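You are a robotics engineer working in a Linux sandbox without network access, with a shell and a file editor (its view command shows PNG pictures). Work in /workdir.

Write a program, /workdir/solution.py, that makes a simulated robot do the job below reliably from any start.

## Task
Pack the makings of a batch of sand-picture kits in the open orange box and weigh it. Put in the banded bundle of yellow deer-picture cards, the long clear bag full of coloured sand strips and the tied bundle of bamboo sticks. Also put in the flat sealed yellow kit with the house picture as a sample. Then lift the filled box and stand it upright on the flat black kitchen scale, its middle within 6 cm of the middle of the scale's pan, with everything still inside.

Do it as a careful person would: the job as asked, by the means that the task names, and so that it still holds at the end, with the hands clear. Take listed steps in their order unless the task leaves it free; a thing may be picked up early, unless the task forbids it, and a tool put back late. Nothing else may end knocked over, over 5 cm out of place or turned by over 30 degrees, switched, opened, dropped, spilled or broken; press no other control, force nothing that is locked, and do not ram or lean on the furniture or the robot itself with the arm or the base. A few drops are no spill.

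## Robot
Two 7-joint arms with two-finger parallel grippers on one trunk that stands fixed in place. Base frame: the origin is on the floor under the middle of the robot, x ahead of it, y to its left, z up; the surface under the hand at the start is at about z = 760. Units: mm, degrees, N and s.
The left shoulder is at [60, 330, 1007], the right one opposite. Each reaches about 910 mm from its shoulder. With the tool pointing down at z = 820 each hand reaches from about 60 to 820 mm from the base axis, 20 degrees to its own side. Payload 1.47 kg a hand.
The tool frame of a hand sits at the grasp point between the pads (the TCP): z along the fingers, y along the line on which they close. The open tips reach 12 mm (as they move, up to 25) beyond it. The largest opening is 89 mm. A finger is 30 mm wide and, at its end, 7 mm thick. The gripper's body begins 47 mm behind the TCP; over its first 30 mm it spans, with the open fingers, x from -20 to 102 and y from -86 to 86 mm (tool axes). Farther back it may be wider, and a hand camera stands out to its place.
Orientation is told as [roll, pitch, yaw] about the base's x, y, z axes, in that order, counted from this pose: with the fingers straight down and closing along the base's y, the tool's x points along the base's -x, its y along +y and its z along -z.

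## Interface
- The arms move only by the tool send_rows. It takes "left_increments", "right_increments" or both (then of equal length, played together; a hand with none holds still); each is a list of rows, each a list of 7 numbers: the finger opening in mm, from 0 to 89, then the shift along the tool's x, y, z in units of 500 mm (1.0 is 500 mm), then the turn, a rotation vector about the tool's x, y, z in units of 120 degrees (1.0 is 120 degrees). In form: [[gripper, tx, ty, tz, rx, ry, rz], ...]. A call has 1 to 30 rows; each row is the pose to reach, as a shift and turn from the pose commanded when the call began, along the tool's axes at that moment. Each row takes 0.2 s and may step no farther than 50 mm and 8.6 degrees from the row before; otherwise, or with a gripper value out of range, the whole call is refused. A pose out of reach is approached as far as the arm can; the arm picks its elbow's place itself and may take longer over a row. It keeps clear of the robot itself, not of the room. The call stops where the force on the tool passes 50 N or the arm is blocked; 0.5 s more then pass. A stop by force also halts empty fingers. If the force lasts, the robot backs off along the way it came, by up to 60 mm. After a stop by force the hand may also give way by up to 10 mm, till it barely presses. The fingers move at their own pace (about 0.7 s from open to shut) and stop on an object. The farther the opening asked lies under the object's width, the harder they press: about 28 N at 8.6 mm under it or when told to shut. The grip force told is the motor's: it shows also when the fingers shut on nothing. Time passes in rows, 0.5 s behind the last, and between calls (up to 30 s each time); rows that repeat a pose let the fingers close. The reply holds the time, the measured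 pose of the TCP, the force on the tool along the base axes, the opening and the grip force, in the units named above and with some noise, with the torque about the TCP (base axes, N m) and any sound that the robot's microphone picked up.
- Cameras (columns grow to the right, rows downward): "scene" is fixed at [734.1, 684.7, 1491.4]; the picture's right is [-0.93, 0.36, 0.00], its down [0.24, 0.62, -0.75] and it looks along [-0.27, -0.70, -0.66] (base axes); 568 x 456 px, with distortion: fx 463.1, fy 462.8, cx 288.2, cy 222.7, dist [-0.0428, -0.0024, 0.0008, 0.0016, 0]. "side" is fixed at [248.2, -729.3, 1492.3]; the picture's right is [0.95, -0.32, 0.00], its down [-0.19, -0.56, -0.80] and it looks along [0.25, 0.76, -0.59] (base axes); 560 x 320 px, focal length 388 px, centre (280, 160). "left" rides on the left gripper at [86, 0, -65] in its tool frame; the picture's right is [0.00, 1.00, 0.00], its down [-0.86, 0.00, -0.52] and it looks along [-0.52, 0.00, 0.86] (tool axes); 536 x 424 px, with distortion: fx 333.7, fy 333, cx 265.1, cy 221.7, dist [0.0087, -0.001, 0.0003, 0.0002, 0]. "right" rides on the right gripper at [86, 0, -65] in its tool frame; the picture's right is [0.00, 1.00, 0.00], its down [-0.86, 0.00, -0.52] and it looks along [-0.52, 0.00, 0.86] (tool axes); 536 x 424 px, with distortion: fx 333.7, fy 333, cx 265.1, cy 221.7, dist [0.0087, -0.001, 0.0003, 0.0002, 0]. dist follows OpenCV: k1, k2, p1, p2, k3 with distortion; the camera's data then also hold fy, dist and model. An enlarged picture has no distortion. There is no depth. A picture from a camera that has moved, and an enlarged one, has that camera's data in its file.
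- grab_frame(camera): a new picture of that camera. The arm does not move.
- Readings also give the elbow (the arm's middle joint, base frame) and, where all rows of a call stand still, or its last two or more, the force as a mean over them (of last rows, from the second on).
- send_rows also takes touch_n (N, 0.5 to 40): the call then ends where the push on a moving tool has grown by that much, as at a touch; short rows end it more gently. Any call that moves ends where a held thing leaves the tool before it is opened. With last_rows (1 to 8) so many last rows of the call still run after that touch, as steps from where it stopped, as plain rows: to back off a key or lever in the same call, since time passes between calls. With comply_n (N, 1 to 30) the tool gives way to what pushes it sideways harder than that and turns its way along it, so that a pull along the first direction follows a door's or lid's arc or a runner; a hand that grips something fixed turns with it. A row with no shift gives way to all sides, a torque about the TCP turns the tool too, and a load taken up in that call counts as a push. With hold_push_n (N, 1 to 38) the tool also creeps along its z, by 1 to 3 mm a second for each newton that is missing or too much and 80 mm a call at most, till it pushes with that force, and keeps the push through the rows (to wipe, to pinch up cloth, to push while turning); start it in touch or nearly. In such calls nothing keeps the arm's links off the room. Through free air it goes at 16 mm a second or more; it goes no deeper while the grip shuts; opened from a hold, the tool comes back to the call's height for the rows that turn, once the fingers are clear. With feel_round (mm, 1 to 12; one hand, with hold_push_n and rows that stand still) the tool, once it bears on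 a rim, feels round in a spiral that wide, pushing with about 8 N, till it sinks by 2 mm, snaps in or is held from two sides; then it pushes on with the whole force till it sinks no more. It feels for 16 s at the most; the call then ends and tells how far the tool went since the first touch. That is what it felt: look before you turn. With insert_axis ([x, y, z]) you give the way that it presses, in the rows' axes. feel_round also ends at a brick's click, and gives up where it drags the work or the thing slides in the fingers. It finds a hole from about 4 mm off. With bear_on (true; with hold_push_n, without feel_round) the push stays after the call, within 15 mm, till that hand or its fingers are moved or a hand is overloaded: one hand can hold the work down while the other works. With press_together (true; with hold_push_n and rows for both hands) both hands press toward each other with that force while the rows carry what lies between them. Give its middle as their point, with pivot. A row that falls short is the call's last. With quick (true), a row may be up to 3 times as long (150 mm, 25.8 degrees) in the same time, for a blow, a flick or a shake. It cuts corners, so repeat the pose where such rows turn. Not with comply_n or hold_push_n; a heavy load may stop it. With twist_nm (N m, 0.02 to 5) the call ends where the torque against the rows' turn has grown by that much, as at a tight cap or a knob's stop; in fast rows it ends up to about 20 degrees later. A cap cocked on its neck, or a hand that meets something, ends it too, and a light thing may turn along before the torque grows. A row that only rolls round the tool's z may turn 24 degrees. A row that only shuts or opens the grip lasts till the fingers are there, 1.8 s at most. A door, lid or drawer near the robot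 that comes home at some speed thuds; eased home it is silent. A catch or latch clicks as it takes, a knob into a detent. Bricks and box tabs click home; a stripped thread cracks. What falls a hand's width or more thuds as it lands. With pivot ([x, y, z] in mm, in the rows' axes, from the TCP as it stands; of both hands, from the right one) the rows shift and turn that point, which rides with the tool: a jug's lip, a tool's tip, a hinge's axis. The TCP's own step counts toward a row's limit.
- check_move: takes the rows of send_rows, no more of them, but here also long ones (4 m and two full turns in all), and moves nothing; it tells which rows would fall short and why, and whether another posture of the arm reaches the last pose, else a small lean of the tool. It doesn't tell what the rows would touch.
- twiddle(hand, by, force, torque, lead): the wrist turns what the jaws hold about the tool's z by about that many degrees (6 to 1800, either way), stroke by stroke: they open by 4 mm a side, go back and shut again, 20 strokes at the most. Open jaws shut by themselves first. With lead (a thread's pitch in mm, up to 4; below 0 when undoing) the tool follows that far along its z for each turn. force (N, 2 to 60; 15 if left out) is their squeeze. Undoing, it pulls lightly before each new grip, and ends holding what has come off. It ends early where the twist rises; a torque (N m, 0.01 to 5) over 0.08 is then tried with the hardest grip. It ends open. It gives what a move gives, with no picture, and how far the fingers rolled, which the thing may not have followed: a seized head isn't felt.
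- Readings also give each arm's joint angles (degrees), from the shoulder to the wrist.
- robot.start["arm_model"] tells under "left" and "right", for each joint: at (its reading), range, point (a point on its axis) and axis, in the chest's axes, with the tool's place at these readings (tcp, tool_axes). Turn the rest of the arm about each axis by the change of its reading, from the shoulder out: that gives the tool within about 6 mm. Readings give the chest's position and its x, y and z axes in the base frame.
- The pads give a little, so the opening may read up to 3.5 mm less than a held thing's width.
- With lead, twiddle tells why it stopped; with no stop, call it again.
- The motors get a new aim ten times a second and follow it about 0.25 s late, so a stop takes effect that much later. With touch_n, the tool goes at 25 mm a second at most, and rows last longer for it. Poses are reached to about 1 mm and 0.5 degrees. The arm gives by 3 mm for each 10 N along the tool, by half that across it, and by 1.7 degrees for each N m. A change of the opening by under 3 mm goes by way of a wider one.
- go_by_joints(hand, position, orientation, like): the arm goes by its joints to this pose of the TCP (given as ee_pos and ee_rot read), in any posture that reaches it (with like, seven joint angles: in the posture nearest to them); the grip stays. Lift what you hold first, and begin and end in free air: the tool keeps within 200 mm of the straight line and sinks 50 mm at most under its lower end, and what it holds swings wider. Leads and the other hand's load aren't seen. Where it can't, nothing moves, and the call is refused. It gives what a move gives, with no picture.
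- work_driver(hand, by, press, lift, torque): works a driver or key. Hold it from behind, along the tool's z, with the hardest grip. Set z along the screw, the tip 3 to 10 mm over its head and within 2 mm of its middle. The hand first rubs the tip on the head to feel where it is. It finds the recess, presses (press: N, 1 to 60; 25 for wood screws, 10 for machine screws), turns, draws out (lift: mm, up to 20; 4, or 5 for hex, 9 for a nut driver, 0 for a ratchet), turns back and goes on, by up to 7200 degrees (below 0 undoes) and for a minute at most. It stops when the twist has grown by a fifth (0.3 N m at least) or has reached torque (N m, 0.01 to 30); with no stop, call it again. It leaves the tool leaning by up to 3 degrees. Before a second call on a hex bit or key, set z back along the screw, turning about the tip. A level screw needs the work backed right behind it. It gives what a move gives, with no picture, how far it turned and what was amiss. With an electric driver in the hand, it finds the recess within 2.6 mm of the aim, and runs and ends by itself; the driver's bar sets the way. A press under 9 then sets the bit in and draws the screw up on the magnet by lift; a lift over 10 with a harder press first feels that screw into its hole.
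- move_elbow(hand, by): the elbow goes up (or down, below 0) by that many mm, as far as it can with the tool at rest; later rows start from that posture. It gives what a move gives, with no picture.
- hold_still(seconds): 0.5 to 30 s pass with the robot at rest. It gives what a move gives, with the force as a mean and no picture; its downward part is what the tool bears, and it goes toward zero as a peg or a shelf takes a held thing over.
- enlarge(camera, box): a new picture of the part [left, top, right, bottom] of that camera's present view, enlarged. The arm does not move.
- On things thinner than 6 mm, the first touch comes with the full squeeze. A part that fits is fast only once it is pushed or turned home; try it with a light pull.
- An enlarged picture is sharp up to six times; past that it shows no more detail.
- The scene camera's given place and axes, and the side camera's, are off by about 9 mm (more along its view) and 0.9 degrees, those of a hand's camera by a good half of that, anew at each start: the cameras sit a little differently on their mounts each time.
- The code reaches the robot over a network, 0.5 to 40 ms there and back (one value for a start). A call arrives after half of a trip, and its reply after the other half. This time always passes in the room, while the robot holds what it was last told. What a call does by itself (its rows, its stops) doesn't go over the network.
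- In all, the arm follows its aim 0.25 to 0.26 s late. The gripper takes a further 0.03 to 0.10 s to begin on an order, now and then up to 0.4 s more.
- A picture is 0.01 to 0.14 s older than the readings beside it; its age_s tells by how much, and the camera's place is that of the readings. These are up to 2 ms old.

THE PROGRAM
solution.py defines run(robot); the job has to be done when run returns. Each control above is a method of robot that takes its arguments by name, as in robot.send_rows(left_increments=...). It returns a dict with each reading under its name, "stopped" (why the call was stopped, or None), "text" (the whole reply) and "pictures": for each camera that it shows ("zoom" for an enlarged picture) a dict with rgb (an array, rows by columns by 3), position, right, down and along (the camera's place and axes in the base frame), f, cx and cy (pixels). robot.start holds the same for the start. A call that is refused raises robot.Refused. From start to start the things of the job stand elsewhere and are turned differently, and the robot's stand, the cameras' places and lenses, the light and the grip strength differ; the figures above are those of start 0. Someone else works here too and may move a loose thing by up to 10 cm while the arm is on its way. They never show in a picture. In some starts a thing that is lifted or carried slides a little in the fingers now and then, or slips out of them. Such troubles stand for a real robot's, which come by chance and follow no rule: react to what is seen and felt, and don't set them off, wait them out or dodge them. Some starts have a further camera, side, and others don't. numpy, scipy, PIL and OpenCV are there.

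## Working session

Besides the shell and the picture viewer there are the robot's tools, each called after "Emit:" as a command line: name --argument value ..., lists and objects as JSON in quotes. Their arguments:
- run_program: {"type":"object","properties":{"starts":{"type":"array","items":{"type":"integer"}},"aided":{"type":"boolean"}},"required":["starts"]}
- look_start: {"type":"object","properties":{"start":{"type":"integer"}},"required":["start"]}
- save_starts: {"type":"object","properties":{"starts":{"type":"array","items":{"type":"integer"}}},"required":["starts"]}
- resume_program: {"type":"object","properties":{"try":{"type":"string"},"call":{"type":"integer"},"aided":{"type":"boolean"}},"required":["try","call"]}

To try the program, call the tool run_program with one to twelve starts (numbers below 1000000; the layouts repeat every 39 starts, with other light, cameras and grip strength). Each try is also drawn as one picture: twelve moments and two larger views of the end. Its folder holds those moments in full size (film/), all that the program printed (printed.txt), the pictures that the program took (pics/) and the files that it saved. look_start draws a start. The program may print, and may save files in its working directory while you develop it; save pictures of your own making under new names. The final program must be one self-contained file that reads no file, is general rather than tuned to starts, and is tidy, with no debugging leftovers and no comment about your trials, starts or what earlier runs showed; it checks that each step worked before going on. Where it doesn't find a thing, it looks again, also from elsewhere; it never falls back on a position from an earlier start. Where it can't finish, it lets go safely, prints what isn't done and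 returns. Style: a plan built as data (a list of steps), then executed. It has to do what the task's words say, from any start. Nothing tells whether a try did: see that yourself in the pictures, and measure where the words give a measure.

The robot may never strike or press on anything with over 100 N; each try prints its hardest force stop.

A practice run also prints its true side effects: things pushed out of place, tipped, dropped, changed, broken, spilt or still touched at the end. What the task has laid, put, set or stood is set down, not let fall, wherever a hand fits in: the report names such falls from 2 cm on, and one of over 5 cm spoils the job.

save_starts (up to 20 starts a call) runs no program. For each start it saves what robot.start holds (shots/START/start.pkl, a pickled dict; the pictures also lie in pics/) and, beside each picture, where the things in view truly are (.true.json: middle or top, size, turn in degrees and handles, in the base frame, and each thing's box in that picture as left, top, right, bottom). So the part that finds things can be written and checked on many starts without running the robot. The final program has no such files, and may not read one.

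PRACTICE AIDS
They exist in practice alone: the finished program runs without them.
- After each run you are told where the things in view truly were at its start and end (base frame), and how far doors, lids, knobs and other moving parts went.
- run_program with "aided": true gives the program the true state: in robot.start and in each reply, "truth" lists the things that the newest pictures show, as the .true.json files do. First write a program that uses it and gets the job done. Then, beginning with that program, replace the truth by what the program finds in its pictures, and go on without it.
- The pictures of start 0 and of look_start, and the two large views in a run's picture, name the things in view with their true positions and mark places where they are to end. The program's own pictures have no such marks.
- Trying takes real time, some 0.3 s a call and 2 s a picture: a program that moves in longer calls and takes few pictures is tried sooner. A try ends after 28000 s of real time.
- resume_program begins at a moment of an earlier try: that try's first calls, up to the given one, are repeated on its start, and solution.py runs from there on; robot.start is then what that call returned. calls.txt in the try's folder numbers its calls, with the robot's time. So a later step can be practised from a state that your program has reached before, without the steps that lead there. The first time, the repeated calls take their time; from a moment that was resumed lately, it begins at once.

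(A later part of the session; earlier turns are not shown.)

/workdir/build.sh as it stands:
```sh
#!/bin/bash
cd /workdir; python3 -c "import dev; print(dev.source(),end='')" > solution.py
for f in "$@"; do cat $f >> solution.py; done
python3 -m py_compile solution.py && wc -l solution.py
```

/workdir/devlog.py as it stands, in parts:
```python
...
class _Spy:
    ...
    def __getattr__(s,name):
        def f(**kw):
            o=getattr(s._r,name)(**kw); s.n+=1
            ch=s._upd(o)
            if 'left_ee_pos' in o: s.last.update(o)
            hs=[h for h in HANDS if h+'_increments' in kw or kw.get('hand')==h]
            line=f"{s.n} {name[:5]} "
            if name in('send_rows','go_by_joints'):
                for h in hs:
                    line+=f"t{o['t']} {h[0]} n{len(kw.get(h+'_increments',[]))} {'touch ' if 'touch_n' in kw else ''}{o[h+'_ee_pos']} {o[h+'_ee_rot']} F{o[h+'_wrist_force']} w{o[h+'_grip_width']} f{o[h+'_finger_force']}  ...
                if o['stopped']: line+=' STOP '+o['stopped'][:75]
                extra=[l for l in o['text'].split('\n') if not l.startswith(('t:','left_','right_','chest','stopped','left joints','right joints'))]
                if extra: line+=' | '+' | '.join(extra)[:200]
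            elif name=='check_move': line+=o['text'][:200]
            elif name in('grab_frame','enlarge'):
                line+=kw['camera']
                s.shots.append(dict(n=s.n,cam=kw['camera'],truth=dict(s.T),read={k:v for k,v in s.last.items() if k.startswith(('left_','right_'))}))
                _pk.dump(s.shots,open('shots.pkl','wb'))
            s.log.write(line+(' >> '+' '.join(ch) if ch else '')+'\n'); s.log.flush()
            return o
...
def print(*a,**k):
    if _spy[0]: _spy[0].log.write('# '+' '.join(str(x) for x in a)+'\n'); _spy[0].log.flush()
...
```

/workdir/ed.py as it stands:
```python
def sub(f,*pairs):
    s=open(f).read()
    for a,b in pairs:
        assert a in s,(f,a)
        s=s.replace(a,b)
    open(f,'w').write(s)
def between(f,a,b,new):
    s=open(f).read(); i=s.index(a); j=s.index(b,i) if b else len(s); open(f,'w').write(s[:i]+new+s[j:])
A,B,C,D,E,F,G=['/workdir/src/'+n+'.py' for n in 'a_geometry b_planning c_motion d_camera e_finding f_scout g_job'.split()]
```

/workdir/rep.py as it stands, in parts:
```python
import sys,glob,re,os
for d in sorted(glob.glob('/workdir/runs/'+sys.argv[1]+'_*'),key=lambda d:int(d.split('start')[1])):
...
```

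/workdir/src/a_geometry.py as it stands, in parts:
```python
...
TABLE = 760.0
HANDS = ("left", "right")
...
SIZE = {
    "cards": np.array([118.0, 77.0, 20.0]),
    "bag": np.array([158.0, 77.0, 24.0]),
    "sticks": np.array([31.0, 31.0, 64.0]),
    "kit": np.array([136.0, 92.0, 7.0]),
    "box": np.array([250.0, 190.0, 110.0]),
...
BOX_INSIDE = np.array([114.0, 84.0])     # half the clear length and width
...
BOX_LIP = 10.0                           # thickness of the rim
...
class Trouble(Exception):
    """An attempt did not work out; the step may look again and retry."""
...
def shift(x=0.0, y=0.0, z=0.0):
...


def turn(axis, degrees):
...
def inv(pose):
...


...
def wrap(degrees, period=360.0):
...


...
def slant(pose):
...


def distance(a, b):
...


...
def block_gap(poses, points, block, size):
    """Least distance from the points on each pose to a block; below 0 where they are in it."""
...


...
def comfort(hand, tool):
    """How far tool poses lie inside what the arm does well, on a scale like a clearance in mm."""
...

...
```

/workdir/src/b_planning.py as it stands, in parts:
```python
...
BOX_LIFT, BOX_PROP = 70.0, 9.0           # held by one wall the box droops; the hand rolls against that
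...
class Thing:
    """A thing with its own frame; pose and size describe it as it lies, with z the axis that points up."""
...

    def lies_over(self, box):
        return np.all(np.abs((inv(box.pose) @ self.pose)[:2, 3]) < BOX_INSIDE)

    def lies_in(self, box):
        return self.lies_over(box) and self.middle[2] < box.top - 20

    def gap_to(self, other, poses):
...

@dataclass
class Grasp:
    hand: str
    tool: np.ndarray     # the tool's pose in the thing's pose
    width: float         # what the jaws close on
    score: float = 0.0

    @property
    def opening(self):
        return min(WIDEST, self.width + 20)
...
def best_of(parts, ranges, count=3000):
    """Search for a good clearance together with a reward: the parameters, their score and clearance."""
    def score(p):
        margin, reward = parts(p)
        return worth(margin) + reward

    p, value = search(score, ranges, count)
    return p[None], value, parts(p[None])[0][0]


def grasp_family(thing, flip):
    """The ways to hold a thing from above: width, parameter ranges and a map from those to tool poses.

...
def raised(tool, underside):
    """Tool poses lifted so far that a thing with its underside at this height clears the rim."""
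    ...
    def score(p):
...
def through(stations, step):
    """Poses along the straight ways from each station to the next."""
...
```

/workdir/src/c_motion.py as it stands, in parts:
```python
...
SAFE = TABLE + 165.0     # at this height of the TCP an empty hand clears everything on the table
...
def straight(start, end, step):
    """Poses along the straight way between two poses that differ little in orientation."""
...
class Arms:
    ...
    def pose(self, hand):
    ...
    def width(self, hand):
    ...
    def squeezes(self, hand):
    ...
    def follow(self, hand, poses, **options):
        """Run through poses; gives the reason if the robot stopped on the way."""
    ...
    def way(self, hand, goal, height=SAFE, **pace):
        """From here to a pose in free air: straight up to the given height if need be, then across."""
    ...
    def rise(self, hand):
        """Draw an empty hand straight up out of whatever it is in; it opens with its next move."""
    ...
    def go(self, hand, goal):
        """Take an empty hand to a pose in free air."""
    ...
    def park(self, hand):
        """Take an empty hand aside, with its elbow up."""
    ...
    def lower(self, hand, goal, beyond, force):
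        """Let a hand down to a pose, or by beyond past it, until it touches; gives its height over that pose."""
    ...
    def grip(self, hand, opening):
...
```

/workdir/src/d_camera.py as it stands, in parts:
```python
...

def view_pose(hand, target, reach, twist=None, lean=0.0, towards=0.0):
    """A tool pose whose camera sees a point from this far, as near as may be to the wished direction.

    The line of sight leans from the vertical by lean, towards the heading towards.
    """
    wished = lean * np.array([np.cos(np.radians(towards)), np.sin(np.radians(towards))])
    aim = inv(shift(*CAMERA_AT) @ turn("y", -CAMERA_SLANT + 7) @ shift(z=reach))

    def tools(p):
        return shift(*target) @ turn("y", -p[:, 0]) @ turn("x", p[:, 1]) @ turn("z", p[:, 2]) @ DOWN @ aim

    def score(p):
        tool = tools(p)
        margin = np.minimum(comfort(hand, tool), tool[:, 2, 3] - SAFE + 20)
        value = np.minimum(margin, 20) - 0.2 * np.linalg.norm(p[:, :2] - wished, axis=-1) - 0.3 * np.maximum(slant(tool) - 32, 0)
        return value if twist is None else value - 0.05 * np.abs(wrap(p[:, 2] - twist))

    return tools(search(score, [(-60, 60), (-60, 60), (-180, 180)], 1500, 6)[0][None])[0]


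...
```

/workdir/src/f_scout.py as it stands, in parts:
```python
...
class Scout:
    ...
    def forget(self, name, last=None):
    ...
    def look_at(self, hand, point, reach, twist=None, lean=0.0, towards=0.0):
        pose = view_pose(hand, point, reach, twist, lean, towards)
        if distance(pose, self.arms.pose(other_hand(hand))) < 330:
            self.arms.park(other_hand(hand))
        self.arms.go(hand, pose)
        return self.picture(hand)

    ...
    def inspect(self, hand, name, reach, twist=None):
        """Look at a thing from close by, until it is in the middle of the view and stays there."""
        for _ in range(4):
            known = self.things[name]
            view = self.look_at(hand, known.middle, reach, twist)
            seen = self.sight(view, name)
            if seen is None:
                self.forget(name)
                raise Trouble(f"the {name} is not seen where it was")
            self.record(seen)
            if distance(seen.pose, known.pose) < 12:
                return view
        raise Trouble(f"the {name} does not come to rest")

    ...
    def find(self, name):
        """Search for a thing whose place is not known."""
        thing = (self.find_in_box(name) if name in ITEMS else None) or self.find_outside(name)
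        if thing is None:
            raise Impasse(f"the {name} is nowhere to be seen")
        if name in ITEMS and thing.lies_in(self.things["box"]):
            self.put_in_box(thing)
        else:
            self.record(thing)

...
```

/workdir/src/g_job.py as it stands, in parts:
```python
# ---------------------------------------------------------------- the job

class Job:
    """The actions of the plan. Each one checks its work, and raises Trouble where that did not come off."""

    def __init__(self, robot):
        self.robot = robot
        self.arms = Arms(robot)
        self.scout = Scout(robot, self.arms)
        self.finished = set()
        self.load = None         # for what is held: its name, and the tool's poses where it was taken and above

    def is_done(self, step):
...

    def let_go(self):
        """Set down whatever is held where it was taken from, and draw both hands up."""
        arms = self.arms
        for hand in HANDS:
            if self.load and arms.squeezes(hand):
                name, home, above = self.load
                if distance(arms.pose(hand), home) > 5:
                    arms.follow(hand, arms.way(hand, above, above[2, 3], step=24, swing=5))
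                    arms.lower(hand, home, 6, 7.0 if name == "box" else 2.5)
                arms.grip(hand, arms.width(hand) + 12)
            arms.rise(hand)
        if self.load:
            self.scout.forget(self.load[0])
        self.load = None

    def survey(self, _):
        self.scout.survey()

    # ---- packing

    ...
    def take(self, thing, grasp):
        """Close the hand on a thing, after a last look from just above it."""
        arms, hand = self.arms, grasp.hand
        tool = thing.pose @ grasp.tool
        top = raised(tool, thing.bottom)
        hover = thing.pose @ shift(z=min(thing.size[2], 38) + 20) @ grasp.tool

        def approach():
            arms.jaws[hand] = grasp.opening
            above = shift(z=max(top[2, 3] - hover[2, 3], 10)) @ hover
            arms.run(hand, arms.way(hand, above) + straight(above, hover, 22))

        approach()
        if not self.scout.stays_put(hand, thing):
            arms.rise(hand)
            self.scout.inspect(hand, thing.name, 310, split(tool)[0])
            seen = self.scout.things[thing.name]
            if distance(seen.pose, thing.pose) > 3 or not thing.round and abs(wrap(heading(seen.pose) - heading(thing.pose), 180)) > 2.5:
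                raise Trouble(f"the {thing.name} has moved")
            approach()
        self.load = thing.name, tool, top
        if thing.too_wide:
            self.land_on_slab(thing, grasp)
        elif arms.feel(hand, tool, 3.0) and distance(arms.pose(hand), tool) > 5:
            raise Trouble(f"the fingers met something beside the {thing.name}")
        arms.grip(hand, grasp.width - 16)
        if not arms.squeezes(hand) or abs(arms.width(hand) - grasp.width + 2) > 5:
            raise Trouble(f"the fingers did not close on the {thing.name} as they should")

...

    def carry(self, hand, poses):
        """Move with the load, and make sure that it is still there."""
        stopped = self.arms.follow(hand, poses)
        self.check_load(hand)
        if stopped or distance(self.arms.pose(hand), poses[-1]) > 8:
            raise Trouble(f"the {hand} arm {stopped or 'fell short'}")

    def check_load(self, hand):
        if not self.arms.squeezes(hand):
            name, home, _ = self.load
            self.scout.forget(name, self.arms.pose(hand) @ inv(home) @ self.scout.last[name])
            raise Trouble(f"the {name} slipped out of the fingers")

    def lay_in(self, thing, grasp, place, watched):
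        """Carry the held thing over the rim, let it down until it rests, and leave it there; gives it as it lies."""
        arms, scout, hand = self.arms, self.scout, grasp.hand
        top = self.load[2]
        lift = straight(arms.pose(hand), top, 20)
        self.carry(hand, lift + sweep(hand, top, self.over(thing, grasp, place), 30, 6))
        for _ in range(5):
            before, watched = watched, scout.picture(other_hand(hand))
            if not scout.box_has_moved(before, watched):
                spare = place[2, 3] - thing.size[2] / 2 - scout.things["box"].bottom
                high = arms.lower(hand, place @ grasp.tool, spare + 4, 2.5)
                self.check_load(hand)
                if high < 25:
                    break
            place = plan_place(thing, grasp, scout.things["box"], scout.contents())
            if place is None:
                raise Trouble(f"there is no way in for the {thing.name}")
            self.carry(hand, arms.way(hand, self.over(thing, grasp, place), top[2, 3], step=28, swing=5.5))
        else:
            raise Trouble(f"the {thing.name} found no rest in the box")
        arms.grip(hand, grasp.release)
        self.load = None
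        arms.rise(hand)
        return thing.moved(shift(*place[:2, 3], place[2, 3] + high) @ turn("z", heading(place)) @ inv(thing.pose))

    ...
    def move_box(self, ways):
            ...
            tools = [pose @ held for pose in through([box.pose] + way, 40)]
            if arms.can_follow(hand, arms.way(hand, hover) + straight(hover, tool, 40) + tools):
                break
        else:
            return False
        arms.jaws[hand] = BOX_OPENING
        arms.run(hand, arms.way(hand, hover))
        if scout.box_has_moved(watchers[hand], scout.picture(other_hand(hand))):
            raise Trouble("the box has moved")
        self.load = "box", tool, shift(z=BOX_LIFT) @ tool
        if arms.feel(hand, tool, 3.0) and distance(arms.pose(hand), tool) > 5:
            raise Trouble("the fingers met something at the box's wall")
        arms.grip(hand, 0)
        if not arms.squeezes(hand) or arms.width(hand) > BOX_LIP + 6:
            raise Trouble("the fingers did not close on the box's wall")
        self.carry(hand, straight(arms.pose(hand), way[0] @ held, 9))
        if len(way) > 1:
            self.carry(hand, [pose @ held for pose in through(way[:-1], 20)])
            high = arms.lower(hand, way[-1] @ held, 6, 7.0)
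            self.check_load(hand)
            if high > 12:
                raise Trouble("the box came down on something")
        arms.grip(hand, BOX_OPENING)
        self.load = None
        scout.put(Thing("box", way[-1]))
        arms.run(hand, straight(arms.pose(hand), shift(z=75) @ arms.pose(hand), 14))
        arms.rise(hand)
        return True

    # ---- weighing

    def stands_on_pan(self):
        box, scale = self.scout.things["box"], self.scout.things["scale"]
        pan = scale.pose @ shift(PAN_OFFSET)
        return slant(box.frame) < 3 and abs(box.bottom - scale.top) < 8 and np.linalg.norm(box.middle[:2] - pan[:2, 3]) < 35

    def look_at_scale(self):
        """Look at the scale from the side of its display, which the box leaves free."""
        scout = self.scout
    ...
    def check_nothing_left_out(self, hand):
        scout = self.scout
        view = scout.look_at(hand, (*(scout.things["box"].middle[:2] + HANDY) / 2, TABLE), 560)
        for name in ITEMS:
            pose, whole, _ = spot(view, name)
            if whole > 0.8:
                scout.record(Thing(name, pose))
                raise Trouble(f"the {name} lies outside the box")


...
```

```bash
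cd /workdir && cat > x_slide.py <<'E'
def run(robot):
    job=Job(robot); arms=job.arms
    job.scout.stays_put=lambda *a:True
    for name,true,h,n in (('kit','stiff sealed kit','left',14),('cards','card bundle','right',10)):
        def get(o): 
            k=[t for t in o['truth'] if t['name']==true and t['centre'][0]<860]
            return k[0] if k else None
        def see(): return get(robot.grab_frame(camera=h))
        for hh in HANDS: arms.park(hh)
        k=get(robot.start); line=[]
        arms.go(h,view_pose(h,k['centre'],300))
        for i in range(n):
            k=see()
            if k is None or k.get('tilt',0)>5: line.append('lost'); break
            th=Thing(name,shift(*k['centre'][:2],760+SIZE[name][2]/2)@turn('z',k['yaw']))
            def gr(flip):
                w,r,tools=grasp_family(th,flip); return Grasp(h,tools(np.array([[0,0,0,17.0]]))[0],w)
            g=max((gr(f) for f in (0.0,180.0)),key=lambda g:comfort(h,th.pose@g.tool))
            try: job.take(th,g)
            except Trouble as t: line.append('miss'); arms.grip(h,89); arms.rise(h); continue
            p=arms.pose(h); top=shift(z=135)@p; d0=p[2,3]-th.middle[2]
            s=arms.follow(h,straight(p,top,20)+straight(top,shift(x=120)@top,20)+straight(shift(x=120)@top,top,20)); k=see()
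            line.append(f'OUT{s and s[14:17]}' if not arms.squeezes(h) else f"{arms.pose(h)[2,3]-k['centre'][2]-d0:.0f}/{k.get('tilt')}")
            if arms.squeezes(h): arms.lower(h,p,4,2.5)
            arms.grip(h,89); arms.rise(h)
        print(name,*line)
E
./build.sh x_slide.py
```

```text
1715 solution.py
```

Emit:
run_program --starts '[45,46,47,55]' --aided true

```text
start 45: the program ran to its end; ended at 595 s after 255 calls; force stops 0; side effects: none; picture: runs/024_start45/film.png
truly, at the start (base frame, mm): card bundle middle [487.0, -140.0, 770.0], turned 12.0 degrees; orange delivery box middle [740.0, 40.0, 815.0], turned -90.0 degrees; bag of sand strips middle [486.0, 55.0, 772.0], turned 104.0 degrees; stick bundle middle [841.0, 229.0, 792.0], turned -31.0 degrees; stiff sealed kit middle [440.0, 264.0, 764.0], turned 111.0 degrees; kitchen scale pan top [718.0, -240.0, 778.0], turned -90.0 degrees
truly, at the end (base frame, mm): card bundle middle [488.0, -134.0, 770.0], turned 11.0 degrees; orange delivery box middle [740.0, 40.0, 815.0], turned -90.0 degrees; bag of sand strips middle [486.0, 55.0, 772.0], turned 104.0 degrees; stick bundle middle [841.0, 229.0, 792.0], turned -31.0 degrees; stiff sealed kit middle [437.0, 167.0, 764.0], turned 109.0 degrees; kitchen scale pan top [718.0, -240.0, 778.0], turned -90.0 degrees; kitchen scale tare button middle [614.0, -295.0, 779.0], slid to -0.0 (shut 0.0, open 2.0); kitchen scale middle [700.0, -240.0, 769.0], turned -90.0 degrees
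truly, parts that move: top stock drawer slides from 0 (shut) to 475 (open) mm: 0 at the start, 0 to 0 on the way, 0 at the end; second stock drawer slides from 0 (shut) to 475 (open) mm: 0 at the start, 0 to 0 on the way, 0 at the end; kitchen scale tare button slides from 0 (shut) to 2 (open) mm: -0 at the start, -0 to -0 on the way, -0 at the end
kit 1/0 OUT 9  -0/0 -0/0 -0/0 miss 0/0 -1/0 -0/0 -0/0 -0/0 -0/0 -1/0 -0/0
cards OUTNone 4/0 0/0 -1/0 6/1 OUT 12 10/0 OUT 14 OUT 8  0/0

start 46: the program ran to its end; ended at 615 s after 262 calls; force stops 0; side effects: stiff sealed kit was let fall 5 cm into its place; picture: runs/024_start46/film.png
truly, at the start (base frame, mm): card bundle middle [448.0, -270.0, 770.0], turned -140.0 degrees; orange delivery box middle [695.0, 14.0, 815.0], turned -75.0 degrees; bag of sand strips middle [419.0, 114.0, 772.0], turned 78.0 degrees; stick bundle middle [625.0, 194.0, 792.0], turned -43.0 degrees; stiff sealed kit middle [459.0, 317.0, 764.0], turned 85.0 degrees; kitchen scale pan top [718.0, -290.0, 778.0], turned -90.0 degrees
truly, at the end (base frame, mm): card bundle middle [482.0, -265.0, 770.0], turned -139.0 degrees; orange delivery box middle [695.0, 14.0, 815.0], turned -75.0 degrees; bag of sand strips middle [419.0, 114.0, 772.0], turned 78.0 degrees; stick bundle middle [625.0, 194.0, 792.0], turned -43.0 degrees; stiff sealed kit middle [544.0, 317.0, 764.0], turned 82.0 degrees; kitchen scale pan top [718.0, -290.0, 778.0], turned -90.0 degrees; kitchen scale tare button middle [614.0, -345.0, 779.0], slid to -0.0 (shut 0.0, open 2.0); kitchen scale middle [700.0, -290.0, 769.0], turned -90.0 degrees; olive towel middle [795.0, -551.0, 781.0], its own corners [[787.0, -551.0, 763.0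], [756.0, -646.0, 763.0], [874.0, -621.0, 780.0], [744.0, -417.0, 763.0]], 33% lying open
truly, parts that move: kitchen scale tare button slides from 0 (shut) to 2 (open) mm: -0 at the start, -0 to -0 on the way, -0 at the end; top stock drawer slides from 0 (shut) to 475 (open) mm: 0 at the start, 0 to 0 on the way, 0 at the end
kit -1/0 -1/0 -0/0 OUT 19 OUTNone OUT 8  1/2 0/0 -0/0 0/0 0/0 4/4 -0/0 3/4
cards 0/0 4/0 -0/0 4/0 OUT 18 0/0 0/0 0/0 OUT 9  -0/0

start 47: the program ran to its end; ended at 656 s after 269 calls; force stops 0; side effects: none; picture: runs/024_start47/film.png
truly, at the start (base frame, mm): card bundle middle [384.0, -242.0, 770.0], turned -111.0 degrees; orange delivery box middle [741.0, -36.0, 815.0], turned 77.0 degrees; bag of sand strips middle [518.0, -52.0, 772.0], turned 60.0 degrees; stick bundle middle [696.0, 240.0, 792.0], turned 141.0 degrees; stiff sealed kit middle [436.0, 119.0, 764.0], turned 118.0 degrees; kitchen scale pan top [718.0, -290.0, 778.0], turned -90.0 degrees
truly, at the end (base frame, mm): card bundle middle [390.0, -246.0, 770.0], turned -111.0 degrees; orange delivery box middle [741.0, -36.0, 815.0], turned 77.0 degrees; bag of sand strips middle [518.0, -52.0, 772.0], turned 60.0 degrees; stick bundle middle [696.0, 240.0, 792.0], turned 141.0 degrees; stiff sealed kit middle [483.0, 142.0, 764.0], turned 116.0 degrees; kitchen scale pan top [718.0, -290.0, 778.0], turned -90.0 degrees; kitchen scale tare button middle [614.0, -345.0, 779.0], slid to -0.0 (shut 0.0, open 2.0); kitchen scale middle [700.0, -290.0, 769.0], turned -90.0 degrees
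truly, parts that move: kitchen scale tare button slides from 0 (shut) to 2 (open) mm: -0 at the start, -0 to -0 on the way, -0 at the end; top stock drawer slides from 0 (shut) to 475 (open) mm: 0 at the start, 0 to 0 on the way, 0 at the end; second stock drawer slides from 0 (shut) to 475 (open) mm: 0 at the start, 0 to 0 on the way, 0 at the end
kit 0/0 miss -0/0 -0/0 0/0 0/0 -1/0 -1/0 -0/0 0/0 0/0 0/0 -0/0 -1/0
cards -1/0 -0/0 -0/0 -0/0 1/0 0/0 0/0 -0/0 0/0 -0/0

start 55: the program ran to its end; ended at 552 s after 250 calls; force stops 1, the hardest at 50 N; side effects: card bundle was dropped, not set down; card bundle was let fall 11 cm into its place; picture: runs/024_start55/film.png
truly, at the start (base frame, mm): card bundle middle [396.0, -240.0, 770.0], turned -40.0 degrees; orange delivery box middle [690.0, 40.0, 815.0], turned -90.0 degrees; bag of sand strips middle [394.0, -35.0, 772.0], turned -176.0 degrees; stick bundle middle [560.0, 295.0, 792.0], turned 101.0 degrees; stiff sealed kit middle [351.0, 178.0, 764.0], turned 105.0 degrees; kitchen scale pan top [668.0, -240.0, 778.0], turned -90.0 degrees; kitchen scale tare button middle [564.0, -295.0, 779.0], slid to -0.0 (shut 0.0, open 2.0)
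truly, at the end (base frame, mm): card bundle middle [406.0, -239.0, 770.0], turned -41.0 degrees; orange delivery box middle [690.0, 40.0, 815.0], turned -90.0 degrees; bag of sand strips middle [394.0, -35.0, 772.0], turned -176.0 degrees; stick bundle middle [560.0, 295.0, 792.0], turned 101.0 degrees; stiff sealed kit middle [433.0, 185.0, 764.0], turned 96.0 degrees; kitchen scale pan top [668.0, -240.0, 778.0], turned -90.0 degrees; kitchen scale tare button middle [564.0, -295.0, 779.0], slid to -0.0 (shut 0.0, open 2.0); kitchen scale middle [650.0, -240.0, 769.0], turned -90.0 degrees; marker pen middle [605.0, -600.0, 769.0], turned -78.0 degrees
truly, parts that move: kitchen scale tare button slides from 0 (shut) to 2 (open) mm: -0 at the start, -0 to -0 on the way, -0 at the end; top stock drawer slides from 0 (shut) to 475 (open) mm: 0 at the start, 0 to 0 on the way, 0 at the end; second stock drawer slides from 0 (shut) to 475 (open) mm: 0 at the start, 0 to 0 on the way, 0 at the end
kit 3/3 4/5 OUT 8  0/0 3/3 0/0 0/0 0/0 -0/0 OUT 21 3/3 0/0 0/0 -0/0
cards OUT 11 OUT 8  OUT 10 -0/0 OUTNone OUT 8  7/1 OUT 8  OUT 13 0/0
```

```bash
cd /workdir && grep -h -o "STOP.*" runs/019_start55/log.txt | sort | uniq -c | head -3; python3 - <<'E'
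from ed import *
sub(G,
('''class Job:
    """The actions''','''@dataclass
class Load:
    name: str
    hand: str
    home: np.ndarray     # the tool's pose where it took the thing


class Job:
    """The actions'''),
('''        self.load = None         # for what is held: its name, and the tool's poses where it was taken and above
''','''        self.load = None
'''))
between(G,'    def let_go(self):','    def survey(self','''    def let_go(self):
        """Set down whatever is held, the box on the spot and a thing where it was taken, and draw the hands up."""
        arms, load = self.arms, self.load
        if load:
            hand, here = load.hand, arms.pose(load.hand)
            if arms.squeezes(hand):
                if load.name == "box":
                    arms.lower(hand, shift(z=load.home[2, 3] - here[2, 3]) @ here, 6, BOX_TOUCH)
                elif distance(here, load.home) > 5:
                    above = raised(load.home, TABLE)
                    arms.follow(hand, arms.way(hand, above, above[2, 3], step=24, swing=5))
                    arms.lower(hand, load.home, 6, TOUCH)
                arms.grip(hand, arms.width(hand) + 12)
            self.scout.forget(load.name, arms.pose(hand) @ inv(load.home) @ self.scout.last[load.name])
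            self.load = None
        for hand in HANDS:
            arms.rise(hand)

''')
sub(G,
('self.load = thing.name, tool, top','self.load = Load(thing.name, hand, tool)'),
('''    def carry(self, hand, poses):
        """Move with the load, and make sure that it is still there."""
        stopped = self.arms.follow(hand, poses)
        self.check_load(hand)
''','''    def carry(self, poses, **options):
        """Move with the load, and make sure that it is still there."""
        hand = self.load.hand
        stopped = self.arms.follow(hand, poses, **options)
        self.check_load()
'''),
('''    def check_load(self, hand):
        if not self.arms.squeezes(hand):
            name, home, _ = self.load
            self.scout.forget(name, self.arms.pose(hand) @ inv(home) @ self.scout.last[name])
            raise Trouble(f"the {name} slipped out of the fingers")
''','''    def check_load(self):
        if not self.arms.squeezes(self.load.hand):
            raise Trouble(f"the {self.load.name} slipped out of the fingers")
'''),
('top = self.load[2]','top = raised(self.load.home, thing.bottom)'),
('self.carry(hand, lift','self.carry(lift'),
('self.carry(hand, arms.way','self.carry(arms.way'),
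('''spare + 4, 2.5)
                self.check_load(hand)''','''spare + 4, TOUCH)
                self.check_load()'''),
('self.load = "box", tool, shift(z=BOX_LIFT) @ tool','self.load = Load("box", hand, tool)'),
('''        self.carry(hand, straight(arms.pose(hand), way[0] @ held, 9))
        if len(way) > 1:
            self.carry(hand, [pose @ held for pose in through(way[:-1], 20)])
            high = arms.lower(hand, way[-1] @ held, 6, 7.0)
            self.check_load(hand)
            if high > 12:
                raise Trouble("the box came down on something")
''','''        self.carry(straight(arms.pose(hand), way[0] @ held, 9))
        if len(way) > 1:
            self.carry_box([pose @ held for pose in through(way[:-1], 10)], way[-1] @ held)
'''),
('''    # ---- weighing
''','''    def carry_box(self, poses, end):
        """Take the lifted box along by short legs, as long as it hangs free, and let it down at the end."""
        arms, hand = self.arms, self.load.hand
        for first in range(0, len(poses), 8):
            if np.linalg.norm(arms.readings[hand + "_ft_torque"][:2]) < BOX_MOMENT:
                raise Trouble("the box sagged in the fingers")
            self.carry(poses[first:first + 8], touch_n=TOUCH)
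        high = arms.lower(hand, end, 6, BOX_TOUCH)
        self.check_load()
        if high > 12:
            raise Trouble("the box came to rest higher than the pan")

    # ---- weighing
'''),
('# ---------------------------------------------------------------- the job\n','''# ---------------------------------------------------------------- the job

TOUCH, BOX_TOUCH = 2.5, 7.0              # N at which a held thing has met something, and at which the box stands
BOX_MOMENT = 0.3                         # N m that the filled box bears on the hand, at least, while it hangs free

'''),
('the {thing.name} has moved','the {thing.name} moved'),('"the box has moved"','"the box moved"'),
('the {name} lies outside the box','found the {name} outside the box'))
sub(F,('the {name} is not seen where it was','did not see the {name} at the expected place'),
('the {name} does not come to rest','the {name} did not come to rest'),
('the {name} is nowhere to be seen','could not find the {name} anywhere'),
('pose = view_pose(hand, point, reach, twist, lean, towards)','pose = view_pose(hand, point, reach, twist, lean, towards, self.things.get("box"))'))
sub(D,('''def view_pose(hand, target, reach, twist=None, lean=0.0, towards=0.0):''','''def view_pose(hand, target, reach, twist, lean, towards, box):'''),
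('''    The line of sight leans from the vertical by lean, towards the heading towards.
''','''    The line of sight leans from the vertical by lean, towards the heading towards; to a point beside
    the box it keeps off the box.
'''),
('''    def score(p):
        tool = tools(p)
        margin = np.minimum(comfort(hand, tool), tool[:, 2, 3] - SAFE + 20)
        value = np.minimum(margin, 20) - 0.2 * np.linalg.norm(p[:, :2] - wished, axis=-1) - 0.3 * np.maximum(slant(tool) - 32, 0)
        return value if twist is None else value - 0.05 * np.abs(wrap(p[:, 2] - twist))
''','''    def score(p):
        tool = tools(p)
        margin = np.minimum(comfort(hand, tool), tool[:, 2, 3] - SAFE + 20)
        value = np.minimum(margin, 20) + 2 * np.minimum(margin - 8, 0) - 0.3 * np.maximum(slant(tool) - 32, 0)
        value -= 0.2 * np.linalg.norm(p[:, :2] - wished, axis=-1)
        if box and not box.covers(target):
            sight = np.array([[0, 0, -0.5], [0, 0, -1.0]]) * box.size[2]
            value += 0.4 * np.minimum(block_gap(tool @ inv(aim), sight, box.pose, box.size * [1, 1, 30]) - 35, 0)
        return value if twist is None else value - 0.05 * np.abs(wrap(p[:, 2] - twist))
'''))
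sub(B,('''    def lies_over(self, box):
        return np.all(np.abs((inv(box.pose) @ self.pose)[:2, 3]) < BOX_INSIDE)

    def lies_in(self, box):
        return self.lies_over(box) and self.middle[2] < box.top - 20
''','''    def covers(self, point):
        return np.all(np.abs((inv(self.pose) @ shift(*point))[:2, 3]) < self.size[:2] / 2 - BOX_LIP)

    def lies_in(self, box):
        return box.covers(self.middle) and self.middle[2] < box.top - 20
'''))
sub('devlog.py',("F{o[h+'_wrist_force']} w","F{o[h+'_wrist_force']} M{np.linalg.norm(o[h+'_ft_torque'][:2]):.2f} w"))
E
grep -n "lies_over\|view_pose\|check_load\|self.carry" src/*.py; ./build.sh devlog.py devlog2.py
```

```text
      1 STOP stopped in row 13 (left hand): the force on the tool changed by as much as 
      1 STOP stopped in row 13 (left hand): the held thing left the tool; the commanded  | heard: thud >> bag[398,-39,772]y-173t0
      1 STOP stopped in row 7 (left hand): the force on the tool changed by as much as w >> sticks[634,73,796]y30t1
src/d_camera.py:7:def view_pose(hand, target, reach, twist, lean, towards, box):
src/f_scout.py:65:        pose = view_pose(hand, point, reach, twist, lean, towards, self.things.get("box"))
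src/g_job.py:153:        self.check_load()
src/g_job.py:157:    def check_load(self):
src/g_job.py:166:        self.carry(lift + sweep(hand, top, self.over(thing, grasp, place), 30, 6))
src/g_job.py:172:                self.check_load()
src/g_job.py:178:            self.carry(arms.way(hand, self.over(thing, grasp, place), top[2, 3], step=28, swing=5.5))
src/g_job.py:257:        self.carry(straight(arms.pose(hand), way[0] @ held, 9))
src/g_job.py:259:            self.carry_box([pose @ held for pose in through(way[:-1], 10)], way[-1] @ held)
src/g_job.py:273:            self.carry(poses[first:first + 8], touch_n=TOUCH)
src/g_job.py:275:        self.check_load()
1795 solution.py
```

Emit:
run_program --starts '[55,40,2,62,45,64,65,66,67,68,69,70]' --aided true

```text
start 55: the program ran to its end; ended at 557 s after 240 calls; force stops 0; side effects: none; picture: runs/025_start55/film.png
truly, at the start (base frame, mm): card bundle middle [396.0, -240.0, 770.0], turned -40.0 degrees; orange delivery box middle [690.0, 40.0, 815.0], turned -90.0 degrees; bag of sand strips middle [394.0, -35.0, 772.0], turned -176.0 degrees; stick bundle middle [560.0, 295.0, 792.0], turned 101.0 degrees; stiff sealed kit middle [351.0, 178.0, 764.0], turned 105.0 degrees; kitchen scale pan top [668.0, -240.0, 778.0], turned -90.0 degrees; kitchen scale tare button middle [564.0, -295.0, 779.0], slid to -0.0 (shut 0.0, open 2.0)
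truly, at the end (base frame, mm): card bundle middle [680.0, -241.0, 792.0], turned 40.0 degrees; orange delivery box middle [677.0, -239.0, 833.0], turned -90.0 degrees; bag of sand strips middle [678.0, -242.0, 814.0], turned 151.0 degrees; stick bundle middle [719.0, -293.0, 814.0], turned 87.0 degrees; stiff sealed kit middle [679.0, -206.0, 830.0], turned 2.0 degrees; kitchen scale pan top [668.0, -240.0, 778.0], turned -90.0 degrees; kitchen scale tare button middle [564.0, -295.0, 779.0], slid to -0.0 (shut 0.0, open 2.0); marker pen middle [605.0, -600.0, 769.0], turned -78.0 degrees
truly, parts that move: kitchen scale tare button slides from 0 (shut) to 2 (open) mm: -0 at the start, -0 to -0 on the way, -0 at the end

start 40: the program ran to its end; ended at 387 s after 178 calls; force stops 0; side effects: none; picture: runs/025_start40/film.png
truly, at the start (base frame, mm): card bundle middle [478.0, -407.0, 770.0], turned 1.0 degrees; orange delivery box middle [790.0, 40.0, 815.0], turned -90.0 degrees; bag of sand strips middle [508.0, 52.0, 772.0], turned 17.0 degrees; stick bundle middle [746.0, 227.0, 792.0], turned 9.0 degrees; stiff sealed kit middle [505.0, 421.0, 764.0], turned -84.0 degrees; kitchen scale pan top [768.0, -240.0, 778.0], turned -90.0 degrees
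truly, at the end (base frame, mm): card bundle middle [789.0, -241.0, 792.0], turned -127.0 degrees; orange delivery box middle [777.0, -240.0, 833.0], turned -90.0 degrees; bag of sand strips middle [782.0, -236.0, 814.0], turned 29.0 degrees; stick bundle middle [823.0, -173.0, 814.0], turned 88.0 degrees; stiff sealed kit middle [773.0, -235.0, 830.0], turned -2.0 degrees; kitchen scale pan top [768.0, -240.0, 778.0], turned -90.0 degrees
truly, parts that move: kitchen scale tare button slides from 0 (shut) to 2 (open) mm: -0 at the start, -0 to -0 on the way, -0 at the end; top stock drawer slides from 0 (shut) to 475 (open) mm: 0 at the start, 0 to 0 on the way, 0 at the end; second stock drawer slides from 0 (shut) to 475 (open) mm: 0 at the start, 0 to 0 on the way, 0 at the end

start 2: the program ran to its end; ended at 404 s after 169 calls; force stops 0; side effects: none; picture: runs/025_start2/film.png
truly, at the start (base frame, mm): card bundle middle [388.0, -361.0, 770.0], turned 161.0 degrees; orange delivery box middle [739.0, -39.0, 815.0], turned -74.0 degrees; bag of sand strips middle [452.0, 8.0, 772.0], turned -165.0 degrees; stick bundle middle [650.0, 153.0, 792.0], turned 106.0 degrees; stiff sealed kit middle [425.0, 180.0, 764.0], turned 165.0 degrees; kitchen scale pan top [718.0, -290.0, 778.0], turned -90.0 degrees; kitchen scale tare button middle [614.0, -345.0, 779.0], slid to -0.0 (shut 0.0, open 2.0)
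truly, at the end (base frame, mm): card bundle middle [726.0, -276.0, 792.0], turned -138.0 degrees; orange delivery box middle [727.0, -287.0, 833.0], turned -89.0 degrees; bag of sand strips middle [726.0, -280.0, 814.0], turned 150.0 degrees; stick bundle middle [771.0, -351.0, 814.0], turned 52.0 degrees; stiff sealed kit middle [719.0, -252.0, 830.0], turned 0.0 degrees; kitchen scale pan top [718.0, -290.0, 778.0], turned -90.0 degrees; kitchen scale tare button middle [614.0, -345.0, 779.0], slid to -0.0 (shut 0.0, open 2.0)
truly, parts that move: kitchen scale tare button slides from 0 (shut) to 2 (open) mm: -0 at the start, -0 to -0 on the way, -0 at the end

start 62: the program ran to its end; ended at 406 s after 166 calls; force stops 0; side effects: none; picture: runs/025_start62/film.png
truly, at the start (base frame, mm): card bundle middle [400.0, -240.0, 770.0], turned 120.0 degrees; orange delivery box middle [738.0, 144.0, 815.0], turned -93.0 degrees; bag of sand strips middle [482.0, 37.0, 772.0], turned 157.0 degrees; stick bundle middle [768.0, 338.0, 792.0], turned 122.0 degrees; stiff sealed kit middle [517.0, 393.0, 764.0], turned 45.0 degrees; kitchen scale pan top [718.0, -190.0, 778.0], turned -90.0 degrees
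truly, at the end (base frame, mm): card bundle middle [735.0, -213.0, 792.0], turned -133.0 degrees; orange delivery box middle [727.0, -191.0, 833.0], turned -90.0 degrees; bag of sand strips middle [730.0, -203.0, 814.0], turned 30.0 degrees; stick bundle middle [766.0, -122.0, 814.0], turned -116.0 degrees; stiff sealed kit middle [728.0, -222.0, 830.0], turned 1.0 degrees; kitchen scale pan top [718.0, -190.0, 778.0], turned -90.0 degrees
truly, parts that move: kitchen scale tare button slides from 0 (shut) to 2 (open) mm: -0 at the start, -0 to -0 on the way, -0 at the end

start 45: the program ran to its end; ended at 603 s after 261 calls; force stops 0; side effects: none; picture: runs/025_start45/film.png
truly, at the start (base frame, mm): card bundle middle [487.0, -140.0, 770.0], turned 12.0 degrees; orange delivery box middle [740.0, 40.0, 815.0], turned -90.0 degrees; bag of sand strips middle [486.0, 55.0, 772.0], turned 104.0 degrees; stick bundle middle [841.0, 229.0, 792.0], turned -31.0 degrees; stiff sealed kit middle [440.0, 264.0, 764.0], turned 111.0 degrees; kitchen scale pan top [718.0, -240.0, 778.0], turned -90.0 degrees
truly, at the end (base frame, mm): card bundle middle [727.0, -242.0, 792.0], turned 142.0 degrees; orange delivery box middle [725.0, -241.0, 833.0], turned -90.0 degrees; bag of sand strips middle [730.0, -252.0, 814.0], turned 28.0 degrees; stick bundle middle [763.0, -187.0, 814.0], turned 47.0 degrees; stiff sealed kit middle [732.0, -280.0, 830.0], turned 1.0 degrees; kitchen scale pan top [718.0, -240.0, 778.0], turned -90.0 degrees
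truly, parts that move: kitchen scale tare button slides from 0 (shut) to 2 (open) mm: -0 at the start, -0 to -0 on the way, -0 at the end

start 64: the program ran to its end; ended at 390 s after 174 calls; force stops 0; side effects: none; picture: runs/025_start64/film.png
truly, at the start (base frame, mm): card bundle middle [465.0, -294.0, 770.0], turned 92.0 degrees; orange delivery box middle [729.0, 56.0, 815.0], turned -175.0 degrees; bag of sand strips middle [451.0, 138.0, 772.0], turned 44.0 degrees; stick bundle middle [806.0, 278.0, 792.0], turned 13.0 degrees; stiff sealed kit middle [470.0, 358.0, 764.0], turned 159.0 degrees; kitchen scale pan top [718.0, -190.0, 778.0], turned -90.0 degrees; kitchen scale tare button middle [614.0, -245.0, 779.0], slid to -0.0 (shut 0.0, open 2.0)
truly, at the end (base frame, mm): card bundle middle [725.0, -194.0, 792.0], turned 133.0 degrees; orange delivery box middle [726.0, -191.0, 833.0], turned -90.0 degrees; bag of sand strips middle [726.0, -193.0, 814.0], turned 150.0 degrees; stick bundle middle [690.0, -118.0, 814.0], turned 90.0 degrees; stiff sealed kit middle [717.0, -212.0, 830.0], turned 105.0 degrees; kitchen scale pan top [718.0, -190.0, 778.0], turned -90.0 degrees
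truly, parts that move: kitchen scale tare button slides from 0 (shut) to 2 (open) mm: -0 at the start, -0 to -0 on the way, -0 at the end

start 65: the program ran to its end; ended at 346 s after 144 calls; force stops 0; side effects: none; picture: runs/025_start65/film.png
truly, at the start (base frame, mm): card bundle middle [463.0, -361.0, 770.0], turned -76.0 degrees; orange delivery box middle [656.0, 47.0, 815.0], turned -8.0 degrees; bag of sand strips middle [425.0, 70.0, 772.0], turned 94.0 degrees; stick bundle middle [665.0, 265.0, 792.0], turned -158.0 degrees; stiff sealed kit middle [481.0, 243.0, 764.0], turned -178.0 degrees; kitchen scale pan top [668.0, -190.0, 778.0], turned -90.0 degrees; kitchen scale tare button middle [564.0, -245.0, 779.0], slid to -0.0 (shut 0.0, open 2.0)
truly, at the end (base frame, mm): card bundle middle [672.0, -204.0, 792.0], turned 131.0 degrees; orange delivery box middle [675.0, -189.0, 833.0], turned -90.0 degrees; bag of sand strips middle [676.0, -198.0, 814.0], turned 31.0 degrees; stick bundle middle [719.0, -145.0, 814.0], turned -155.0 degrees; stiff sealed kit middle [674.0, -229.0, 830.0], turned -180.0 degrees; kitchen scale pan top [668.0, -190.0, 778.0], turned -90.0 degrees; marker pen middle [605.0, -550.0, 769.0], turned -78.0 degrees; kitchen scale tare button middle [564.0, -245.0, 779.0], slid to -0.0 (shut 0.0, open 2.0)
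truly, parts that move: kitchen scale tare button slides from 0 (shut) to 2 (open) mm: -0 at the start, -0 to -0 on the way, -0 at the end

start 66: the program ran to its end; ended at 402 s after 176 calls; force stops 0; side effects: none; picture: runs/025_start66/film.png
truly, at the start (base frame, mm): card bundle middle [455.0, -244.0, 770.0], turned -83.0 degrees; orange delivery box middle [790.0, 40.0, 815.0], turned -90.0 degrees; bag of sand strips middle [469.0, -19.0, 772.0], turned 92.0 degrees; stick bundle middle [865.0, 254.0, 792.0], turned -23.0 degrees; stiff sealed kit middle [572.0, 233.0, 764.0], turned 42.0 degrees; kitchen scale pan top [768.0, -240.0, 778.0], turned -90.0 degrees
truly, at the end (base frame, mm): card bundle middle [787.0, -256.0, 792.0], turned 49.0 degrees; orange delivery box middle [779.0, -240.0, 833.0], turned -90.0 degrees; bag of sand strips middle [787.0, -235.0, 814.0], turned 27.0 degrees; stick bundle middle [824.0, -177.0, 814.0], turned -12.0 degrees; stiff sealed kit middle [781.0, -244.0, 830.0], turned -7.0 degrees; kitchen scale pan top [768.0, -240.0, 778.0], turned -90.0 degrees
truly, parts that move: kitchen scale tare button slides from 0 (shut) to 2 (open) mm: -0 at the start, -0 to -0 on the way, -0 at the end

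start 67: the program ran to its end; ended at 397 s after 182 calls; force stops 0; side effects: none; picture: runs/025_start67/film.png
truly, at the start (base frame, mm): card bundle middle [555.0, -409.0, 770.0], turned -174.0 degrees; orange delivery box middle [740.0, 40.0, 815.0], turned -90.0 degrees; bag of sand strips middle [492.0, -158.0, 772.0], turned 147.0 degrees; stick bundle middle [735.0, 235.0, 792.0], turned -53.0 degrees; stiff sealed kit middle [449.0, 255.0, 764.0], turned 153.0 degrees; kitchen scale pan top [718.0, -240.0, 778.0], turned -90.0 degrees
truly, at the end (base frame, mm): card bundle middle [730.0, -259.0, 792.0], turned -140.0 degrees; orange delivery box middle [725.0, -239.0, 833.0], turned -91.0 degrees; bag of sand strips middle [728.0, -233.0, 814.0], turned -151.0 degrees; stick bundle middle [767.0, -179.0, 814.0], turned -31.0 degrees; stiff sealed kit middle [728.0, -277.0, 830.0], turned -92.0 degrees; kitchen scale pan top [718.0, -240.0, 778.0], turned -90.0 degrees
truly, parts that move: kitchen scale tare button slides from 0 (shut) to 2 (open) mm: -0 at the start, -0 to -0 on the way, -0 at the end

start 68: the program ran to its end; ended at 338 s after 148 calls; force stops 0; side effects: none; picture: runs/025_start68/film.png
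truly, at the start (base frame, mm): card bundle middle [510.0, -130.0, 770.0], turned -62.0 degrees; orange delivery box middle [727.0, 18.0, 815.0], turned 111.0 degrees; bag of sand strips middle [477.0, 44.0, 772.0], turned -95.0 degrees; stick bundle middle [827.0, 309.0, 792.0], turned 164.0 degrees; stiff sealed kit middle [451.0, 315.0, 764.0], turned 73.0 degrees; kitchen scale pan top [718.0, -240.0, 778.0], turned -90.0 degrees
truly, at the end (base frame, mm): card bundle middle [732.0, -238.0, 792.0], turned -139.0 degrees; orange delivery box middle [727.0, -238.0, 833.0], turned 90.0 degrees; bag of sand strips middle [732.0, -242.0, 814.0], turned -154.0 degrees; stick bundle middle [772.0, -167.0, 814.0], turned -98.0 degrees; stiff sealed kit middle [728.0, -242.0, 830.0], turned -6.0 degrees; kitchen scale pan top [718.0, -240.0, 778.0], turned -90.0 degrees
truly, parts that move: kitchen scale tare button slides from 0 (shut) to 2 (open) mm: -0 at the start, -0 to -0 on the way, -0 at the end

start 69: the program ran to its end; ended at 341 s after 147 calls; force stops 0; side effects: none; picture: runs/025_start69/film.png
truly, at the start (base frame, mm): card bundle middle [436.0, -201.0, 770.0], turned -141.0 degrees; orange delivery box middle [705.0, -42.0, 815.0], turned 99.0 degrees; bag of sand strips middle [491.0, -16.0, 772.0], turned 83.0 degrees; stick bundle middle [793.0, 177.0, 792.0], turned 94.0 degrees; stiff sealed kit middle [479.0, 132.0, 764.0], turned -29.0 degrees; kitchen scale pan top [668.0, -290.0, 778.0], turned -90.0 degrees
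truly, at the end (base frame, mm): card bundle middle [677.0, -288.0, 792.0], turned -126.0 degrees; orange delivery box middle [678.0, -286.0, 833.0], turned 90.0 degrees; bag of sand strips middle [679.0, -297.0, 814.0], turned -149.0 degrees; stick bundle middle [720.0, -216.0, 814.0], turned 126.0 degrees; stiff sealed kit middle [678.0, -294.0, 830.0], turned 0.0 degrees; kitchen scale pan top [668.0, -290.0, 778.0], turned -90.0 degrees; kitchen scale tare button middle [564.0, -345.0, 779.0], slid to -0.0 (shut 0.0, open 2.0)
truly, parts that move: kitchen scale tare button slides from 0 (shut) to 2 (open) mm: -0 at the start, -0 to -0 on the way, -0 at the end

start 70: the program ran to its end; ended at 631 s after 264 calls; force stops 0; side effects: none; picture: runs/025_start70/film.png
truly, at the start (base frame, mm): card bundle middle [457.0, -110.0, 770.0], turned 96.0 degrees; orange delivery box middle [683.0, 117.0, 815.0], turned -86.0 degrees; bag of sand strips middle [505.0, 86.0, 772.0], turned -163.0 degrees; stick bundle middle [719.0, 286.0, 792.0], turned -104.0 degrees; stiff sealed kit middle [485.0, 424.0, 764.0], turned 40.0 degrees; kitchen scale pan top [668.0, -190.0, 778.0], turned -90.0 degrees; kitchen scale tare button middle [564.0, -245.0, 779.0], slid to -0.0 (shut 0.0, open 2.0); kitchen scale middle [650.0, -190.0, 769.0], turned -90.0 degrees
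truly, at the end (base frame, mm): card bundle middle [675.0, -201.0, 792.0], turned -141.0 degrees; orange delivery box middle [674.0, -190.0, 833.0], turned -90.0 degrees; bag of sand strips middle [677.0, -186.0, 814.0], turned 29.0 degrees; stick bundle middle [741.0, -119.0, 814.0], turned 21.0 degrees; stiff sealed kit middle [689.0, -215.0, 830.0], turned 0.0 degrees; kitchen scale pan top [668.0, -190.0, 778.0], turned -90.0 degrees; marker pen middle [605.0, -550.0, 769.0], turned -78.0 degrees
truly, parts that move: kitchen scale tare button slides from 0 (shut) to 2 (open) mm: -0 at the start, -0 to -0 on the way, -0 at the end
```

```bash
cd /workdir && python3 rep.py 025
```

```text
025_start2 hi 1.6 -4.0 1.8 -11.1 8.2 | tilt 8 | sp0 1 bm 0 | the bag moved
025_start40 hi 12.8 -13.5 2.0 -14.5 1.2 | tilt 5 | sp0 1 bm 0 | the cards moved; the cards slipped out of the fingers
025_start45 hi 1.2 -4.2 -0.6 -2.7 -0.2 | tilt 5 | sp0 1 bm 0 | the fingers did not close on the kit as they should; the kit moved; the kit slipped out of the fingers; the kit slipped out of the fingers; the kit slipped out of the fingers
025_start55 hi 4.9 -6.4 0.7 -0.8 1.0 | tilt 6 | sp0 1 bm 0 | the cards slipped out of the fingers; the cards slipped out of the fingers; the cards moved; the bag slipped out of the fingers
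025_start62 hi -0.1 -2.9 3.4 2.9 5.9 | tilt 6 | sp0 0 bm 0 | the left hand had no way with the bag; the left arm fell short
025_start64 hi 0.3 -0.7 1.2 -1.5 2.5 | tilt 6 | sp0 0 bm 0 | no hand could take the box to the scale from where it stood
025_start65 hi 2.6 -3.8 2.4 -1.8 1.6 | tilt 6 | sp0 0 bm 0 | 
025_start66 hi 1.0 -4.3 1.1 -10.9 6.4 | tilt 6 | sp0 0 bm 0 | the kit slipped out of the fingers
025_start67 hi 0.8 -2.0 0.4 -6.4 0.9 | tilt 6 | sp0 1 bm 0 | the bag moved; the left hand had no way with the sticks
025_start68 hi 0.8 -0.4 1.2 -4.3 0.7 | tilt 6 | sp0 0 bm 0 | 
025_start69 hi 2.8 -5.1 -1.0 -2.2 0.9 | tilt 6 | sp0 0 bm 0 | 
025_start70 hi 0.8 -2.2 1.1 -2.7 21.4 0.6 | tilt 18 | sp0 1 bm 0 | the cards slipped out of the fingers; did not see the cards at the expected place; did not see the cards at the expected place; the bag moved; the box sagged in the fingers
```

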